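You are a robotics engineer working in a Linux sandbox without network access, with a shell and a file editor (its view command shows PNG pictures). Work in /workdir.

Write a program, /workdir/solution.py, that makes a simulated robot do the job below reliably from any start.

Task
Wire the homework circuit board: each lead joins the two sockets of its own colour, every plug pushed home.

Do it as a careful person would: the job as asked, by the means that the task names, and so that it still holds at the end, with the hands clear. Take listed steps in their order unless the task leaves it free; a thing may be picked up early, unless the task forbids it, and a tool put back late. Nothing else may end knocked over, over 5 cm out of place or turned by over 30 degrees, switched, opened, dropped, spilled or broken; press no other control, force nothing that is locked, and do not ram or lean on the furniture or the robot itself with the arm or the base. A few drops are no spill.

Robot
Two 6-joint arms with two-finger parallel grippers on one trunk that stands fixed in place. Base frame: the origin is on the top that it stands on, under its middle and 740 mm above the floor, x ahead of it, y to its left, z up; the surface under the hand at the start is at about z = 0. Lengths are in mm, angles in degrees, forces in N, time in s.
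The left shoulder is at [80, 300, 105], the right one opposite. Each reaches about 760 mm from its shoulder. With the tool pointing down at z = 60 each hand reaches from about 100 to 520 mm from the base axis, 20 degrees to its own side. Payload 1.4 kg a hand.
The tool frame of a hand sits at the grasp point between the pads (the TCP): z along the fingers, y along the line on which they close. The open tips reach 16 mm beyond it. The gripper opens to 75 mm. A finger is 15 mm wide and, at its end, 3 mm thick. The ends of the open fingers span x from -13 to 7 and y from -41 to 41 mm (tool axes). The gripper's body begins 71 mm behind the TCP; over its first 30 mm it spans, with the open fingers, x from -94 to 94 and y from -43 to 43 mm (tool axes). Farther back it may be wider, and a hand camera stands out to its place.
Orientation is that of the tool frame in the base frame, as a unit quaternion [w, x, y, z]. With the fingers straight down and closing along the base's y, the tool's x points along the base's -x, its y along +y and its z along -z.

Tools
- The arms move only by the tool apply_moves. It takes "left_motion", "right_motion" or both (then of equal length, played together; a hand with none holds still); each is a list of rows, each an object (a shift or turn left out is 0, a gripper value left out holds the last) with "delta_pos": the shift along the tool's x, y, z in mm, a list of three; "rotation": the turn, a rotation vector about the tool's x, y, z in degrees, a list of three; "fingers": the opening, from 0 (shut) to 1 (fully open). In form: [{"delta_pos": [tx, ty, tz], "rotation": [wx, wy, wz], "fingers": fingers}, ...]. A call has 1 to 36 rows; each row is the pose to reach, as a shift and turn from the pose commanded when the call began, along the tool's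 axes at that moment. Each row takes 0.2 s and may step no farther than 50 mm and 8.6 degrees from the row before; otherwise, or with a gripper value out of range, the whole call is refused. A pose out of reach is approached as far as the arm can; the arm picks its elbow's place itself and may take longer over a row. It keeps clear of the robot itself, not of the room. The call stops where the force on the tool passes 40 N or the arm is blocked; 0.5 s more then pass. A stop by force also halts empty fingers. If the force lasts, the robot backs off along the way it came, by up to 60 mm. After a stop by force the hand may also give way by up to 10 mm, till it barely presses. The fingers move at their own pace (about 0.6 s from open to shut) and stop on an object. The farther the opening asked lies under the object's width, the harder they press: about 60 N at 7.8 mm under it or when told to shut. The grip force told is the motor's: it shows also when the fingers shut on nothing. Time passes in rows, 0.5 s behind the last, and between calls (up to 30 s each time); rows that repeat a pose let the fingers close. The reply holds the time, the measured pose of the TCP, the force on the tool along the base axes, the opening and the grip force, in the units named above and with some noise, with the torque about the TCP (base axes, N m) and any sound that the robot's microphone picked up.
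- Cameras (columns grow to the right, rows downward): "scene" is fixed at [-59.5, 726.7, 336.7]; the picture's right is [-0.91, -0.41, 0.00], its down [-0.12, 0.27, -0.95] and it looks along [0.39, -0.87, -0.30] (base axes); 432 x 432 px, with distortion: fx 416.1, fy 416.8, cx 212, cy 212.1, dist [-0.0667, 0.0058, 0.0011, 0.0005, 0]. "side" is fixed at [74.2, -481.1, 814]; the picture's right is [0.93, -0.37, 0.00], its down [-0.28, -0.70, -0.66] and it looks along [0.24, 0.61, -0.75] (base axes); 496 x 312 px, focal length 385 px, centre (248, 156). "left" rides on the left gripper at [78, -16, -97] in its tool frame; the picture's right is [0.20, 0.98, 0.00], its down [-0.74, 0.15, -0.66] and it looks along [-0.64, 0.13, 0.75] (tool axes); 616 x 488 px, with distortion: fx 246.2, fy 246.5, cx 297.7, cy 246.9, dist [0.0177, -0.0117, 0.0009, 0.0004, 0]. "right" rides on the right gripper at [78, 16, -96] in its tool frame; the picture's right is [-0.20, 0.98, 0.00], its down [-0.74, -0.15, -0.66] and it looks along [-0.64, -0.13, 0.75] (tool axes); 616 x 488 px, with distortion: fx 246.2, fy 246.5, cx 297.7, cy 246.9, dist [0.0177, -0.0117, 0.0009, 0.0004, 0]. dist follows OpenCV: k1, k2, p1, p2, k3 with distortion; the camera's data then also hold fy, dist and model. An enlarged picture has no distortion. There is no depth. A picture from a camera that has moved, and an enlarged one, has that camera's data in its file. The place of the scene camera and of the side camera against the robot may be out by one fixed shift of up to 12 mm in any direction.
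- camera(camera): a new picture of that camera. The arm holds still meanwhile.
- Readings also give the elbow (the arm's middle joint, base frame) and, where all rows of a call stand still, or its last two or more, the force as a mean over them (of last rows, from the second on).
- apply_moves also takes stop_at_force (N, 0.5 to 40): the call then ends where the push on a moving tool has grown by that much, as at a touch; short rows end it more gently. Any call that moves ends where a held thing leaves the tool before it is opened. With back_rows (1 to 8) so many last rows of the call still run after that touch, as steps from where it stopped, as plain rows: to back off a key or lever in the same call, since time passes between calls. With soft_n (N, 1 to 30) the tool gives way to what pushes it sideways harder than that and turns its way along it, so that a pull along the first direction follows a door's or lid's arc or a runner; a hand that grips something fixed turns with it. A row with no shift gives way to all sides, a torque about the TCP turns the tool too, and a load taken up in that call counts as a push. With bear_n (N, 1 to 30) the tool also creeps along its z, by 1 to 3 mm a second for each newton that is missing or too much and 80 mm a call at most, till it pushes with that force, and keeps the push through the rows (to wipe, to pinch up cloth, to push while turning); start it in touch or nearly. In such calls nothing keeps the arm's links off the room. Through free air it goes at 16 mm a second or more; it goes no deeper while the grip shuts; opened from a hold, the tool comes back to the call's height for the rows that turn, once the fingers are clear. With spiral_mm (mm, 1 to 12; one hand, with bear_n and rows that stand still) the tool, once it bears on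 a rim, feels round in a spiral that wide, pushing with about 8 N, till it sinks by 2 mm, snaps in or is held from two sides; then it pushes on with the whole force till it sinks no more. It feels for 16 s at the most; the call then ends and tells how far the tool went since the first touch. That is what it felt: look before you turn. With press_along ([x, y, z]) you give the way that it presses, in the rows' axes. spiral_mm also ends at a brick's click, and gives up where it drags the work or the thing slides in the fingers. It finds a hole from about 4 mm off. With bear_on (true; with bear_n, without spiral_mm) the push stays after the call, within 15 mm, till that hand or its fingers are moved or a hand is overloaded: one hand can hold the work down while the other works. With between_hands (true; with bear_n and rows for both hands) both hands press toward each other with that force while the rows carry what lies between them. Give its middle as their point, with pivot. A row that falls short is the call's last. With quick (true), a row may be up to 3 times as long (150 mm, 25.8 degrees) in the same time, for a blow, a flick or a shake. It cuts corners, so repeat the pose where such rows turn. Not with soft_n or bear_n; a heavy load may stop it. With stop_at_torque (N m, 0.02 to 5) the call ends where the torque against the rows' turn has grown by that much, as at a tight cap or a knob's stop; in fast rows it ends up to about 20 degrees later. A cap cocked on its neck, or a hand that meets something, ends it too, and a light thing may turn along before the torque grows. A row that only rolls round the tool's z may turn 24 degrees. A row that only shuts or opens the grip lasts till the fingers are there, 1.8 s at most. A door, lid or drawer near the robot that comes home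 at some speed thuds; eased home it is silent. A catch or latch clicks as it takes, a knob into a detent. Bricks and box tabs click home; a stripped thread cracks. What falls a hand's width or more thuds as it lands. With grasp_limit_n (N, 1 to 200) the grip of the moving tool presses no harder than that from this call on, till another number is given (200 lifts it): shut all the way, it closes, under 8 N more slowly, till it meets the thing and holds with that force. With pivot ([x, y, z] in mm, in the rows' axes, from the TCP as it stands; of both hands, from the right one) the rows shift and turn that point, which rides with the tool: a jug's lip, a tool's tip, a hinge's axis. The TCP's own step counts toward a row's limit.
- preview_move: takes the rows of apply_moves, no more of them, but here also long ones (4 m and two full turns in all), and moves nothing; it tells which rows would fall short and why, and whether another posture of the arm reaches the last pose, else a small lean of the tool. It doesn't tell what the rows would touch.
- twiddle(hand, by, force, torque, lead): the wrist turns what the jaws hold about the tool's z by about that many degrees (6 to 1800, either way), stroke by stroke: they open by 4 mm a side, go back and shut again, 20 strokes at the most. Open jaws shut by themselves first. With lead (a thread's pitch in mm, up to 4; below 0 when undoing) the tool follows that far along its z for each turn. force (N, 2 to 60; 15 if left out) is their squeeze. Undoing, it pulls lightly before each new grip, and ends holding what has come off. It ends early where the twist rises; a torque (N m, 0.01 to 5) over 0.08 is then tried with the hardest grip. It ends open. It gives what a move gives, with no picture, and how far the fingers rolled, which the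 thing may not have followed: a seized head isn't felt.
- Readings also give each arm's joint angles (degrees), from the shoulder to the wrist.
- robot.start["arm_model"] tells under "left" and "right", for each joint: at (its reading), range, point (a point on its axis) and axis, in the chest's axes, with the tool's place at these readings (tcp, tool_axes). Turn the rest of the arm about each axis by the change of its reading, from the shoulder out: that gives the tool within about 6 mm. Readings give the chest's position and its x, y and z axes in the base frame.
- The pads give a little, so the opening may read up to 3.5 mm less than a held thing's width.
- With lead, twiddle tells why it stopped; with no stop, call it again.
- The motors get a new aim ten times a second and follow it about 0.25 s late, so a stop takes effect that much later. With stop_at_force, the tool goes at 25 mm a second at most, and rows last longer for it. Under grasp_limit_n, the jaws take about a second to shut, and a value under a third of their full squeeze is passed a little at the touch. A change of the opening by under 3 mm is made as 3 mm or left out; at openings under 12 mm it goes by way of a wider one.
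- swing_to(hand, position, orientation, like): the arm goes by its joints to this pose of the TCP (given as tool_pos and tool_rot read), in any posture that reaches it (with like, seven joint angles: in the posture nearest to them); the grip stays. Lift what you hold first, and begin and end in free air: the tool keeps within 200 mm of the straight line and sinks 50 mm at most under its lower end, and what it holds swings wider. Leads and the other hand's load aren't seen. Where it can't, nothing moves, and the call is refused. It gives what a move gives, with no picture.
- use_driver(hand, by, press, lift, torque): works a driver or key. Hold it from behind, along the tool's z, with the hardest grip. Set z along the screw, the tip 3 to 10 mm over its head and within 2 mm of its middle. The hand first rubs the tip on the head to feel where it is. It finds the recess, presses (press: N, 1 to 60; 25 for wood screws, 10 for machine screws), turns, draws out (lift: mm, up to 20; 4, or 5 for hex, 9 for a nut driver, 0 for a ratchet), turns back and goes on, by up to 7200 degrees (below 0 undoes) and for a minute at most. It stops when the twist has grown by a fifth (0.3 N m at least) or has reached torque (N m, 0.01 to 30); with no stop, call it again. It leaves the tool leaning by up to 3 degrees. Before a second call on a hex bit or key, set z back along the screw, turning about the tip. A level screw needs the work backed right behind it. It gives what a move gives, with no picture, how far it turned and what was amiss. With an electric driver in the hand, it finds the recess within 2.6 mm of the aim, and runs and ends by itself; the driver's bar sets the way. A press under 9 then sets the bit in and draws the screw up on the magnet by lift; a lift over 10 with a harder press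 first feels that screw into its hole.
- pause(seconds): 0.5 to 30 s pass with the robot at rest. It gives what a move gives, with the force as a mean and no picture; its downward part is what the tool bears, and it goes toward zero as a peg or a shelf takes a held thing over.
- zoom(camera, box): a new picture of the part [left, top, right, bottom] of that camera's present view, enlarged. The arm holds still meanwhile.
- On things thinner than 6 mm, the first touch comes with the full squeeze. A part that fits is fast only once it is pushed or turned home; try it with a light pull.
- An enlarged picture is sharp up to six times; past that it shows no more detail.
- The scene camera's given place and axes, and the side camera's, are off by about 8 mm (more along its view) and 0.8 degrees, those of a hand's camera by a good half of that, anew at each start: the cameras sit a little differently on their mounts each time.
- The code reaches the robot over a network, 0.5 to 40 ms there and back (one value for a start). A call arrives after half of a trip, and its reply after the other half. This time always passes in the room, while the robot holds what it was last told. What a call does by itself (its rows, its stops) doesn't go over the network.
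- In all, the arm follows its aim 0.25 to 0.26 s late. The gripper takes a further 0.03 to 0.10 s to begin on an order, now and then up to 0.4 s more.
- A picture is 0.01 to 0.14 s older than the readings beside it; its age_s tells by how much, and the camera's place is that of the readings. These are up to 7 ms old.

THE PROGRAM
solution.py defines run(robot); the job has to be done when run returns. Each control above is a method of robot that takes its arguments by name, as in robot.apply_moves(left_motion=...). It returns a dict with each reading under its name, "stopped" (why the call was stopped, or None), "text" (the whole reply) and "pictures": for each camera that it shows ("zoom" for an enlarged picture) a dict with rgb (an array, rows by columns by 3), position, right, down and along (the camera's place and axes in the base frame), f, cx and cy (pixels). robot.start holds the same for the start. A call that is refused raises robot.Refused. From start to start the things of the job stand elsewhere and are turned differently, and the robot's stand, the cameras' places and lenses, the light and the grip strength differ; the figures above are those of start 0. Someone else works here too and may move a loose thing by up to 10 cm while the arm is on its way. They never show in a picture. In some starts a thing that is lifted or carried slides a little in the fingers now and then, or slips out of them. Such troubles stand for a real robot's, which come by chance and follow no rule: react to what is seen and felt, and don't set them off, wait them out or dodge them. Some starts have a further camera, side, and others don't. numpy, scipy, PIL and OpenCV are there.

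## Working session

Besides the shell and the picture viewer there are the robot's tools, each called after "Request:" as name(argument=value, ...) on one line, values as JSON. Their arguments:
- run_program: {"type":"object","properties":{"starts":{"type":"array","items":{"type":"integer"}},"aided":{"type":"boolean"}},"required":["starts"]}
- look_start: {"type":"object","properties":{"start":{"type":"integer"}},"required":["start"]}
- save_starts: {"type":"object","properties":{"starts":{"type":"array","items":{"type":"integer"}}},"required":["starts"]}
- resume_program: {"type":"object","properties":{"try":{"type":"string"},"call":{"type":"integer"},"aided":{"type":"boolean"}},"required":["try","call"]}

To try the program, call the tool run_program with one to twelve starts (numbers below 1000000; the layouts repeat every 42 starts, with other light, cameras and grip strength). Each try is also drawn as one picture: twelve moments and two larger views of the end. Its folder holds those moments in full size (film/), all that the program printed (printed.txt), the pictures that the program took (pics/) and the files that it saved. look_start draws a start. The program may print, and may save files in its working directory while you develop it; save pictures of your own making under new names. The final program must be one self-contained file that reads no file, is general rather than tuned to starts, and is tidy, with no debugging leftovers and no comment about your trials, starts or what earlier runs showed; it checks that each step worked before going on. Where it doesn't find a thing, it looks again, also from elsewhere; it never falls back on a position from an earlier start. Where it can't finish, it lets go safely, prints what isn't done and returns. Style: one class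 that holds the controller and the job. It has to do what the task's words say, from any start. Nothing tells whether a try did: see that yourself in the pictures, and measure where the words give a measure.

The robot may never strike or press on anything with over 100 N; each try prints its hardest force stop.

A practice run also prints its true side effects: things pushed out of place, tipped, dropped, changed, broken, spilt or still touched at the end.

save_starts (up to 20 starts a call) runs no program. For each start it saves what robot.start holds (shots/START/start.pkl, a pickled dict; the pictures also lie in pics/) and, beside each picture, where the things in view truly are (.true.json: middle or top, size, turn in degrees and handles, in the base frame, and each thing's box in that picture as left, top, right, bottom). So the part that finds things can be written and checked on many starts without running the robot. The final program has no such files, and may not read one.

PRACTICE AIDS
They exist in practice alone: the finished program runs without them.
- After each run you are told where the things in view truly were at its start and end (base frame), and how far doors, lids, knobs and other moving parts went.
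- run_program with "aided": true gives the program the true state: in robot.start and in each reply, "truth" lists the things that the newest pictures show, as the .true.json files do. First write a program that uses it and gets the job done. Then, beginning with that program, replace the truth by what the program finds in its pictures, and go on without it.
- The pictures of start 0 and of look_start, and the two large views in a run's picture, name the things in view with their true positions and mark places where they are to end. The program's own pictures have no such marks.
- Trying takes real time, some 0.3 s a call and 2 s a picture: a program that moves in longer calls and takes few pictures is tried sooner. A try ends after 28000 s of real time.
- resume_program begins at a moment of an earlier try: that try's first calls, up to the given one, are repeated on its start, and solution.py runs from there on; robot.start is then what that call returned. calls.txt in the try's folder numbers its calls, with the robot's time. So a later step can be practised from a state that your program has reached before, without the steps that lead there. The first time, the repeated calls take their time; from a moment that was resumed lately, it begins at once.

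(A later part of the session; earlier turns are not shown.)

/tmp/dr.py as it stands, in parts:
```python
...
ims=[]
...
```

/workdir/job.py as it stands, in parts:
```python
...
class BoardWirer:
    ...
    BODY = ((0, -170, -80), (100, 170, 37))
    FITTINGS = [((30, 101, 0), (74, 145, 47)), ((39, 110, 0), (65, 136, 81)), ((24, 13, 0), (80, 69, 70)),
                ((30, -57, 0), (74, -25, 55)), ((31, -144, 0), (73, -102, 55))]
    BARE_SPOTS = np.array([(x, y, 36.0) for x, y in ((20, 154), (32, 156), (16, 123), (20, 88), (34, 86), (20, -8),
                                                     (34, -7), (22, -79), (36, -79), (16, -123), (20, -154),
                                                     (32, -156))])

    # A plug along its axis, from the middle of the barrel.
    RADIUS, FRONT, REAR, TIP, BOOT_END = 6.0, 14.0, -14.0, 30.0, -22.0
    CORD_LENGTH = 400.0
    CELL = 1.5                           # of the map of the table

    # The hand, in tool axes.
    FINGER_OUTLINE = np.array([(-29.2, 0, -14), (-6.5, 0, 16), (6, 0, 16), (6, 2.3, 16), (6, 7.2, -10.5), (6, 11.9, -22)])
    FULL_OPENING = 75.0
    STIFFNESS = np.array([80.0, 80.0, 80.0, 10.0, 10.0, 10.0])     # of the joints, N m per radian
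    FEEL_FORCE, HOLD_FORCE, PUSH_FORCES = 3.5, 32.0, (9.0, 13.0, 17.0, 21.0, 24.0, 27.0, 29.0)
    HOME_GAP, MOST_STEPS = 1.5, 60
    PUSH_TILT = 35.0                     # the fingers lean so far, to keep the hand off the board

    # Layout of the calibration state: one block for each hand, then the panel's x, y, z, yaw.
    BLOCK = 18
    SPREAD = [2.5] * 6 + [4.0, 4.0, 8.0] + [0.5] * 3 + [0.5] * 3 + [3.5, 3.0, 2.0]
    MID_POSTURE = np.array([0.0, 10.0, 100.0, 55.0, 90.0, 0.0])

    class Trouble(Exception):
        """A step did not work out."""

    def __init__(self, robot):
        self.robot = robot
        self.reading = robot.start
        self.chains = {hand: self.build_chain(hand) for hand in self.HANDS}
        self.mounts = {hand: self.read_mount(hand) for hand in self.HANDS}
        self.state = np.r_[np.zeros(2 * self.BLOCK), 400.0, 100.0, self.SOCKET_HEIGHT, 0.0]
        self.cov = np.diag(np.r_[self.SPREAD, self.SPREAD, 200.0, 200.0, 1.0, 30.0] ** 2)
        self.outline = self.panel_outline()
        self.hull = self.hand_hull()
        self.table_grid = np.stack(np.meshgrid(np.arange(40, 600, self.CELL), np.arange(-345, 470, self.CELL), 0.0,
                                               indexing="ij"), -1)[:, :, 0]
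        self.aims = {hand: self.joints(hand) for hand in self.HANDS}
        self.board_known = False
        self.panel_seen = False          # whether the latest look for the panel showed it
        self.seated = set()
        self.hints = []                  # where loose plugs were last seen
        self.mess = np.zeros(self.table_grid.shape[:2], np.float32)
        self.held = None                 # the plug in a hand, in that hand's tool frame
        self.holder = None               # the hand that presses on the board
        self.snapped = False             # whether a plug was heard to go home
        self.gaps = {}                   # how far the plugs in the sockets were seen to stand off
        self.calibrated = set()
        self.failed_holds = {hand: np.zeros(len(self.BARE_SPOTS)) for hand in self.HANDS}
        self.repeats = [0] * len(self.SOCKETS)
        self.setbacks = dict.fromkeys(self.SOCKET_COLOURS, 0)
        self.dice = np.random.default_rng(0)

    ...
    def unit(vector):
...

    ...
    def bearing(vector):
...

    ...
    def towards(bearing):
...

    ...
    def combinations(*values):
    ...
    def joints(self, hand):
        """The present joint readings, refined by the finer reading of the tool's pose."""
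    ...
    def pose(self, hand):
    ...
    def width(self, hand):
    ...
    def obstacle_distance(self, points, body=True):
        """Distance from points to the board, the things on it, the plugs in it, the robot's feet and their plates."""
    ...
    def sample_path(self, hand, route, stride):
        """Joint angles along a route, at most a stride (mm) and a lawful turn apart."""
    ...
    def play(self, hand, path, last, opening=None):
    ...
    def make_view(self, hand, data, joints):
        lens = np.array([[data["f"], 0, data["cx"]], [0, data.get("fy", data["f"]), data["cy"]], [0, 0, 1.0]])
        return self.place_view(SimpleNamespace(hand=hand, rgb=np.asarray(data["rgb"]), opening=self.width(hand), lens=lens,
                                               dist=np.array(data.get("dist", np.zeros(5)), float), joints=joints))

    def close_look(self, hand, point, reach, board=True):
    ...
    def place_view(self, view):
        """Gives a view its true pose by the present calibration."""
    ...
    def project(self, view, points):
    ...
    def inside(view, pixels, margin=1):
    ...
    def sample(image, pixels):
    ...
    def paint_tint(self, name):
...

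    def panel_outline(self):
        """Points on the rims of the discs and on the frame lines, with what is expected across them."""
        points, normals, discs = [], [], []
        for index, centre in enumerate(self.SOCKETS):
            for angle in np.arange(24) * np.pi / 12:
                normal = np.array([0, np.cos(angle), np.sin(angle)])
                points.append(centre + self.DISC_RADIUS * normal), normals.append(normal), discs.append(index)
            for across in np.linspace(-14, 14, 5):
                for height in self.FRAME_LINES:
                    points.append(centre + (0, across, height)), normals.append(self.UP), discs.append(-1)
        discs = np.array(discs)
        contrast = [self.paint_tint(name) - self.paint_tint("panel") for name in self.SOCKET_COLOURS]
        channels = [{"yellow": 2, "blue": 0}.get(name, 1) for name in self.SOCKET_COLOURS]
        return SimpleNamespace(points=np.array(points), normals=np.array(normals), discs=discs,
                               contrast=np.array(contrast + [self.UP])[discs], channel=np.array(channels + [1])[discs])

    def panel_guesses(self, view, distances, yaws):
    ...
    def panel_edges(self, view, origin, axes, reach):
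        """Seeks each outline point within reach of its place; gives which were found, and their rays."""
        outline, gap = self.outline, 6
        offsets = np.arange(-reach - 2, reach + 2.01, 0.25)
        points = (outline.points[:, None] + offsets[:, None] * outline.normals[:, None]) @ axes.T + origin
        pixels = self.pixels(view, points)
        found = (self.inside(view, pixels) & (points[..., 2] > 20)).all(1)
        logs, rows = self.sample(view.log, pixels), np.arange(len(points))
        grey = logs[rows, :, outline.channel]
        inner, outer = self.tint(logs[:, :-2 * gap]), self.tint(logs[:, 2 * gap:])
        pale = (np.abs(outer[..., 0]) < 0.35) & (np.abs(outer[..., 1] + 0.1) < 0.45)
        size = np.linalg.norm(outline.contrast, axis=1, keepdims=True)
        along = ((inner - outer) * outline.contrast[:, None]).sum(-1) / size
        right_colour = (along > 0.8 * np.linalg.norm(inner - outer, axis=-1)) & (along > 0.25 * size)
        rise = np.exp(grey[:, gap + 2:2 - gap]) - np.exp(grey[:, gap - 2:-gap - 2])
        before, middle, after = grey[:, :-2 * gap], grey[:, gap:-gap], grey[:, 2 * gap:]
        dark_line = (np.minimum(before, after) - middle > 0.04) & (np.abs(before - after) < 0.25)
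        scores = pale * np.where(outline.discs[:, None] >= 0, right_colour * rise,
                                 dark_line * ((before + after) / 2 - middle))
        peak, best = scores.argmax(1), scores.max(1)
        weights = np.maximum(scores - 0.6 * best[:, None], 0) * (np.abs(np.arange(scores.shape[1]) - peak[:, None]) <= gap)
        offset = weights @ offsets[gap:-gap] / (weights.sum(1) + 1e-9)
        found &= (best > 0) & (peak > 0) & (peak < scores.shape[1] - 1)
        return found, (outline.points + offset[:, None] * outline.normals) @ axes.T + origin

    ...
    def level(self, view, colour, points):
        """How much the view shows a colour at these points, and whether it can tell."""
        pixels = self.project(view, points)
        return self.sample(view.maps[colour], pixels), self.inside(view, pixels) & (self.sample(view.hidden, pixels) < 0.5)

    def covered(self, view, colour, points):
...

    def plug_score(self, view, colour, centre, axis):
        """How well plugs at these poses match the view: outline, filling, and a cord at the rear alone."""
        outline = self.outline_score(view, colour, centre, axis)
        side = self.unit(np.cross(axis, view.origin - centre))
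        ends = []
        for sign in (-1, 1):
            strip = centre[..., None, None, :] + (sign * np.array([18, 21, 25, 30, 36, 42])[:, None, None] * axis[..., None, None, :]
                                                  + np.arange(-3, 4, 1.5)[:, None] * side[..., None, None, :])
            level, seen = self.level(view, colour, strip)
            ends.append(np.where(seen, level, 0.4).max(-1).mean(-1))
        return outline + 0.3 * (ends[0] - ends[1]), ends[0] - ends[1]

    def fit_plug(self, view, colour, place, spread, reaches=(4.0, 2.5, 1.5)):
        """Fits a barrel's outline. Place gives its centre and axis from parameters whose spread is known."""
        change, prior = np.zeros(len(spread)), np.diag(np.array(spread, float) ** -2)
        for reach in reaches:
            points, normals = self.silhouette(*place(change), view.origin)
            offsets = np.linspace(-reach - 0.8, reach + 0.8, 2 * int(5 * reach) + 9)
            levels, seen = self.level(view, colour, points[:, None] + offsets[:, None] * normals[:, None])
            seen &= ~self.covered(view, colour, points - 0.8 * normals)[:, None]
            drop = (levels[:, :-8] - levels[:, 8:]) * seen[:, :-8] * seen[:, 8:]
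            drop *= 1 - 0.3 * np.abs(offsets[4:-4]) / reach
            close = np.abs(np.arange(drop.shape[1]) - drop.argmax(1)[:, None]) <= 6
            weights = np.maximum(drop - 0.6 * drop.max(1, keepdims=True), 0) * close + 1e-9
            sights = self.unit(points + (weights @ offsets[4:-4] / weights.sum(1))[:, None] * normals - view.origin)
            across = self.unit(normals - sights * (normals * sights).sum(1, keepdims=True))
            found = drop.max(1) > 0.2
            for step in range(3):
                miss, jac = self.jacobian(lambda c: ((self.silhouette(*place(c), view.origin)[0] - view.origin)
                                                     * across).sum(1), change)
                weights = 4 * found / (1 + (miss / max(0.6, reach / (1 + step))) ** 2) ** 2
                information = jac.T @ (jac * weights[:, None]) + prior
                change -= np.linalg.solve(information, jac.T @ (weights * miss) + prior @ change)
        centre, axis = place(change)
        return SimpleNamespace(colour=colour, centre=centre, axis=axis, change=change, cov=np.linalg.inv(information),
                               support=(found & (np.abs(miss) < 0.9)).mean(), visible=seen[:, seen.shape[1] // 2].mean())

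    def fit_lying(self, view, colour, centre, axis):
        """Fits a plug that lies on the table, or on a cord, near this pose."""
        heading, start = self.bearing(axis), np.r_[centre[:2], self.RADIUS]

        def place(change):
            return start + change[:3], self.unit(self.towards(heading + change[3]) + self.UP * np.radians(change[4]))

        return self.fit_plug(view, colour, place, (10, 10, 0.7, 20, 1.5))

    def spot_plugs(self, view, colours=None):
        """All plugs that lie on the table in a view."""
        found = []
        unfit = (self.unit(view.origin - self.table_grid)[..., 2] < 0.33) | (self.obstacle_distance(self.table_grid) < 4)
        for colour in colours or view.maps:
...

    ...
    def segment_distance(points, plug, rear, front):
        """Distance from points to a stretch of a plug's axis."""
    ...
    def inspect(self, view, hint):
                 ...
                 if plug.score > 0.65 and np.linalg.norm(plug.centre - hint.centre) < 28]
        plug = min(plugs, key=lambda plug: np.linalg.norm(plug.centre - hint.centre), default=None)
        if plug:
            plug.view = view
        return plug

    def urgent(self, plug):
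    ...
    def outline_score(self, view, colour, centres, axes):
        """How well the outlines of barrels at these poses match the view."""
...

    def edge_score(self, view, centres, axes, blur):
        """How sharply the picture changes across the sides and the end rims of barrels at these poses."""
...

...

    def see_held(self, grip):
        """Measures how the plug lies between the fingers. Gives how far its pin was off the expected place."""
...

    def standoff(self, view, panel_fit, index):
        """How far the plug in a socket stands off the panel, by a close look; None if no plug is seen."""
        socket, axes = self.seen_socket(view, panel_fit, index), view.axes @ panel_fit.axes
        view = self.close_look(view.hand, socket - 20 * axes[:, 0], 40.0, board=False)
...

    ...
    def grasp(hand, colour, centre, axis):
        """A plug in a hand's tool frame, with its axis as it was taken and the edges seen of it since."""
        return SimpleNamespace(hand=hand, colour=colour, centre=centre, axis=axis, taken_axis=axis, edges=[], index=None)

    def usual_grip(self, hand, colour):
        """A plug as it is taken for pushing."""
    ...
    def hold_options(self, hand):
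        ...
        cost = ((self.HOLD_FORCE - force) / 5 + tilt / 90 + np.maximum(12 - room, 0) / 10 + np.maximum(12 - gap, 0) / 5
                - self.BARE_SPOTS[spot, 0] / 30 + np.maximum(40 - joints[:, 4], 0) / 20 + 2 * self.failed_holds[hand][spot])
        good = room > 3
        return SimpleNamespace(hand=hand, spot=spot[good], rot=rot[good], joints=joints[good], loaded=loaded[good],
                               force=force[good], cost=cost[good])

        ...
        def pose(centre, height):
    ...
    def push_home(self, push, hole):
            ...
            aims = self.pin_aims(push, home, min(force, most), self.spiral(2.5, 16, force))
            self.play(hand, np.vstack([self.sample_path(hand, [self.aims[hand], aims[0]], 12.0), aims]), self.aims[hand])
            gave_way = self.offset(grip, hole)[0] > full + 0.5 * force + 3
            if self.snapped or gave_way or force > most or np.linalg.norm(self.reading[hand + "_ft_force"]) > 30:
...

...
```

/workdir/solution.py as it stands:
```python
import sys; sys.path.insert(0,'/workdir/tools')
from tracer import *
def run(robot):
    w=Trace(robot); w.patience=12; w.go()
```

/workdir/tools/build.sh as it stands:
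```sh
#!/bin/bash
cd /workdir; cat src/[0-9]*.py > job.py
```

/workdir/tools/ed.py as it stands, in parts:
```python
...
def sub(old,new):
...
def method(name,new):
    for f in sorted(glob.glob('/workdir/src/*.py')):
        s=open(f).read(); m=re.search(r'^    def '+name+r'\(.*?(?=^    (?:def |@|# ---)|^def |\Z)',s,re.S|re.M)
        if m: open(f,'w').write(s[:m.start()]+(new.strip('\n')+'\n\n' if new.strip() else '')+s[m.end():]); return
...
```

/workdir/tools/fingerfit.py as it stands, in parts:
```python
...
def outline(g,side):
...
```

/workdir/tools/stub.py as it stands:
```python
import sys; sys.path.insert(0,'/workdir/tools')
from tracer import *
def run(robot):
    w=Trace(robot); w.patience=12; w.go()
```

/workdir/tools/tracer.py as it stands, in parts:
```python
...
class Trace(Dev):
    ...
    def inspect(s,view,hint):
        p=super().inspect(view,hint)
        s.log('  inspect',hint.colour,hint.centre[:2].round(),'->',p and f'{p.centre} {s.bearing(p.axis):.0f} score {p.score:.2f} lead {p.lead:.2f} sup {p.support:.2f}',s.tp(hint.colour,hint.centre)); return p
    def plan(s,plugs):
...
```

```bash
cd /workdir && python3 - <<'E'
import sys,re; sys.path.insert(0,'tools')
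from ed import *
sub('''np.array([(-29.2, 0, -14), (-6.5, 0, 16), (6, 0, 16), (6, 2.3, 16), (6, 7.2, -10.5), (6, 11.9, -22)])''',
'''np.array([(-29.2, 0, -14), (-6.5, 0, 16), (6, 0, 16),
                               (6, 2.3, 16), (6, 7.2, -10.5), (6, 11.9, -22)])''')
sub("self.state = np.r_[np.zeros(2 * self.BLOCK), 400.0, 100.0, self.SOCKET_HEIGHT, 0.0]","self.state = np.r_[np.zeros(2 * self.BLOCK + 2), self.SOCKET_HEIGHT, 0.0]")
sub('''        return self.place_view(SimpleNamespace(hand=hand, rgb=np.asarray(data["rgb"]), opening=self.width(hand), lens=lens,
                                               dist=np.array(data.get("dist", np.zeros(5)), float), joints=joints))
''','''        dist = np.array(data.get("dist", np.zeros(5)), float)
        return self.place_view(SimpleNamespace(hand=hand, rgb=np.asarray(data["rgb"]), opening=self.width(hand),
                                               lens=lens, dist=dist, joints=joints))
''')
sub('''        weights = np.maximum(scores - 0.6 * best[:, None], 0) * (np.abs(np.arange(scores.shape[1]) - peak[:, None]) <= gap)
''','''        close = np.abs(np.arange(scores.shape[1]) - peak[:, None]) <= gap
        weights = np.maximum(scores - 0.6 * best[:, None], 0) * close
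''')
sub('''        return self.sample(view.maps[colour], pixels), self.inside(view, pixels) & (self.sample(view.hidden, pixels) < 0.5)
''','''        shown = self.inside(view, pixels) & (self.sample(view.hidden, pixels) < 0.5)
        return self.sample(view.maps[colour], pixels), shown
''')
method('plug_score','''
    def plug_score(self, view, colour, centre, axis):
        """How well plugs at these poses match the view: by their outline, and by a cord at the rear alone."""
        score = self.outline_score(view, colour, centre, axis)
        side = self.unit(np.cross(axis, view.origin - centre))
        centre, axis, side = (vector[..., None, None, :] for vector in (centre, axis, side))
        along, across = np.array([18, 21, 25, 30, 36, 42])[:, None, None], np.arange(-3, 4, 1.5)[:, None]
        for sign in (-1, 1):
            level, seen = self.level(view, colour, centre + sign * along * axis + across * side)
            score -= 0.3 * sign * np.where(seen, level, 0.4).max(-1).mean(-1)
        return score
''')
sub('''        return SimpleNamespace(colour=colour, centre=centre, axis=axis, change=change, cov=np.linalg.inv(information),
                               support=(found & (np.abs(miss) < 0.9)).mean(), visible=seen[:, seen.shape[1] // 2].mean())
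''','''        return SimpleNamespace(colour=colour, centre=centre, axis=axis, view=view,
                               score=self.plug_score(view, colour, centre, axis),
                               support=(found & (np.abs(miss) < 0.9)).mean(), visible=seen[:, len(offsets) // 2].mean())
''')
sub('''    def fit_plug(self, view, colour, place, spread, reaches=(4.0, 2.5, 1.5)):
        """Fits a barrel's outline. Place gives its centre and axis from parameters whose spread is known."""
        change, prior = np.zeros(len(spread)), np.diag(np.array(spread, float) ** -2)
        for reach in reaches:
''','''    def fit_plug(self, view, colour, centre, axis):
        """Fits the outline of a plug that lies on the table, or on a cord, near this pose."""
        heading, start = self.bearing(axis), np.r_[centre[:2], self.RADIUS]

        def place(change):
            return start + change[:3], self.unit(self.towards(heading + change[3]) + self.UP * np.radians(change[4]))

        change, prior = np.zeros(5), np.diag(np.array([10, 10, 0.7, 20, 1.5]) ** -2)
        for reach in (4.0, 2.5, 1.5):
''')
method('fit_lying','')
method('spot_plugs','''
    def match_plug(self, view, colour, seed):
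        """The lying plug that best fits the view round a point, or None if none fits well."""
        heading, along, across = self.combinations(range(0, 360, 10), range(-12, 13, 2), np.arange(-3, 4, 1.5))
        axes = self.towards(heading)
        centres = seed + along[:, None] * axes + across[:, None] * np.cross(self.UP, axes)
        best = self.plug_score(view, colour, centres, axes).argmax()
        plug = self.fit_plug(view, colour, centres[best], axes[best])
        ring = self.project(view, plug.centre + 24 * self.towards(np.arange(0.0, 360, 15)))
        on_table = self.sample(view.pale + 0.5 * view.hidden, ring).mean() > 0.3
        return plug if on_table and plug.score > 0.5 and plug.support > max(0.45, 0.6 * plug.visible) else None

    def spot_plugs(self, view, colours=None):
        """All plugs that lie on the table in a view."""
        found, grid = [], self.table_grid + self.RADIUS * self.UP
        unfit = (self.unit(view.origin - self.table_grid)[..., 2] < 0.33) | (self.obstacle_distance(grid) < 4)
        for colour in colours or view.maps:
            level, seen = self.level(view, colour, grid)
            depth = cv2.distanceTransform(np.uint8(seen & (level > 0.4)), cv2.DIST_L2, 5) * self.CELL
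            depth[unfit] = 0
            for _ in range(8):
                if depth.max() < 4.0:
                    break
                seed = grid[np.unravel_index(depth.argmax(), depth.shape)]
                depth[np.linalg.norm(grid - seed, axis=-1) < 7] = 0
                plug = self.match_plug(view, colour, seed)
                if plug and all(self.segment_distance(plug.centre, other, -22, 22) > 9 for other in found):
                    depth[self.segment_distance(grid, plug, -18, 18) < 8] = 0
                    found.append(plug)
        return found
''')
sub('''        plug = min(plugs, key=lambda plug: np.linalg.norm(plug.centre - hint.centre), default=None)
        if plug:
            plug.view = view
        return plug
''','''        return min(plugs, key=lambda plug: np.linalg.norm(plug.centre - hint.centre), default=None)
''')
sub('''        return SimpleNamespace(hand=hand, colour=colour, centre=centre, axis=axis, taken_axis=axis, edges=[], index=None)
''','''        return SimpleNamespace(hand=hand, colour=colour, centre=centre, axis=axis, taken_axis=axis, edges=[],
                               index=None)
''')
sub('''        """A plug in a hand's tool frame, with its axis as it was taken and the edges seen of it since."""''',
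'''        """A plug in a hand's tool frame, its axis as taken, the edges seen of it since and the socket it is in."""''')
sub('''                - self.BARE_SPOTS[spot, 0] / 30 + np.maximum(40 - joints[:, 4], 0) / 20 + 2 * self.failed_holds[hand][spot])
''','''                - self.BARE_SPOTS[spot, 0] / 30 + np.maximum(40 - joints[:, 4], 0) / 20
                + 2 * self.failed_holds[hand][spot])
''')
sub('''            self.play(hand, np.vstack([self.sample_path(hand, [self.aims[hand], aims[0]], 12.0), aims]), self.aims[hand])
''','''            lead_in = self.sample_path(hand, [self.aims[hand], aims[0]], 12.0)
            self.play(hand, np.vstack([lead_in, aims]), self.aims[hand])
''')
method('panel_outline','''
    def panel_outline(self):
        """Points on the rims of the discs and on the frame lines, with what is expected across them."""
        marks = []
        for index, centre in enumerate(self.SOCKETS):
            for angle in np.arange(24) * np.pi / 12:
                normal = np.array([0, np.cos(angle), np.sin(angle)])
                marks.append((centre + self.DISC_RADIUS * normal, normal, index))
            marks += [(centre + (0, across, height), self.UP, -1)
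                      for across in np.linspace(-14, 14, 5) for height in self.FRAME_LINES]
        points, normals, discs = map(np.array, zip(*marks))
        contrast = [self.paint_tint(name) - self.paint_tint("panel") for name in self.SOCKET_COLOURS]
        channels = [{"yellow": 2, "blue": 0}.get(name, 1) for name in self.SOCKET_COLOURS]
        return SimpleNamespace(points=points, normals=normals, discs=discs,
                               contrast=np.array(contrast + [self.UP])[discs], channel=np.array(channels + [1])[discs])
''')
sub('''    FEEL_FORCE, HOLD_FORCE, PUSH_FORCES = 3.5, 32.0, (9.0, 13.0, 17.0, 21.0, 24.0, 27.0, 29.0)
    HOME_GAP, MOST_STEPS = 1.5, 60
    PUSH_TILT = 35.0                     # the fingers lean so far, to keep the hand off the board
''','''
    # The job.
    FEEL_FORCE, HOLD_FORCE, PUSH_FORCES = 3.5, 32.0, (9.0, 13.0, 17.0, 21.0, 24.0, 27.0, 29.0)
    PUSH_TILT = 35.0                     # the fingers lean so far, to keep the hand off the board
    HOME_GAP = 1.5                       # a barrel that is seen no farther off the panel is home
    MOST_STEPS = 60
''')
# move the scoring helpers next to their kin
s=open('src/60_find.py').read()
def cut(name):
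    global s
    m=re.search(r'^    def '+name+r'\(.*?(?=^    (?:def |@|# ---)|^def |\Z)',s,re.S|re.M); t=m[0]; s=s[:m.start()]+s[m.end():]; return t
o=cut('outline_score'); rest=''.join(cut(n) for n in ('contrast','rim','edge_score','retrace','see_held','standoff','seen_socket'))
open('src/60_find.py','w').write(s)
open('src/55_close.py','w').write('    # ------------------------------------------------------------------ close looks\n\n'+rest.rstrip('\n')+'\n\n')
sub('    def plug_score(self, view',o+'    def plug_score(self, view')
E
sed -i 's/ lead {p.lead:.2f}//' tools/tracer.py; bash tools/build.sh; awk 'length>120{print FILENAME":"FNR": "$0}' job.py; export OMP_NUM_THREADS=1; python3 /tmp/dr.py 027_start22:118:black 027_start23:316:red 027_start24:113:black 027_start26:534:yellow; grep -n -A1 '^$' job.py | grep -c '^[0-9]*:$' ; python3 - <<'E'
import re
s=open('/workdir/job.py').read()
print([m.start() for m in re.finditer(r'\n\n\n    ',s)])
for n in re.findall(r'def (\w+)',s):
    if len(re.findall(r'\b'+n+r'\b',s))<2: print('unused',n)
for n in set(re.findall(r'\b[A-Z][A-Z_]{2,}\b',s)):
    if len(re.findall(r'\b'+n+r'\b',s))<2: print('unused',n)
E
```

```text
027_start22:118:black [218.3 260.3   6.2] 92.31005795823384 1.0789943 0.967741935483871 1.0
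027_start23:316:red [ 331.8 -140.9    5.9] -70.87803120166413 0.88363767 0.5806451612903226 0.5806451612903226
027_start24:113:black [201.9 146.4   6. ] 93.03419825071428 0.91896504 0.5483870967741935 0.5483870967741935
027_start26:534:yellow [256.1  46.6   6.3] 163.1266759816698 0.6534357 0.6451612903225806 1.0
199
[]
unused __init__
unused BORDER_REPLICATE
unused INTER_LINEAR
unused BOOT_END
unused ZXY
unused MORPH_ELLIPSE
unused TM_CCOEFF_NORMED
```

```bash
cd /workdir && python3 - <<'E'
import sys,re; sys.path.insert(0,'tools')
from ed import *
sub("RADIUS, FRONT, REAR, TIP, BOOT_END = 6.0, 14.0, -14.0, 30.0, -22.0","RADIUS, FRONT, REAR, TIP = 6.0, 14.0, -14.0, 30.0")
sub("(self.obstacle_distance(grid) < 4)","(self.obstacle_distance(grid) < 6)")
E
bash tools/build.sh; cp tools/stub.py solution.py
```

```text
(no output)
```

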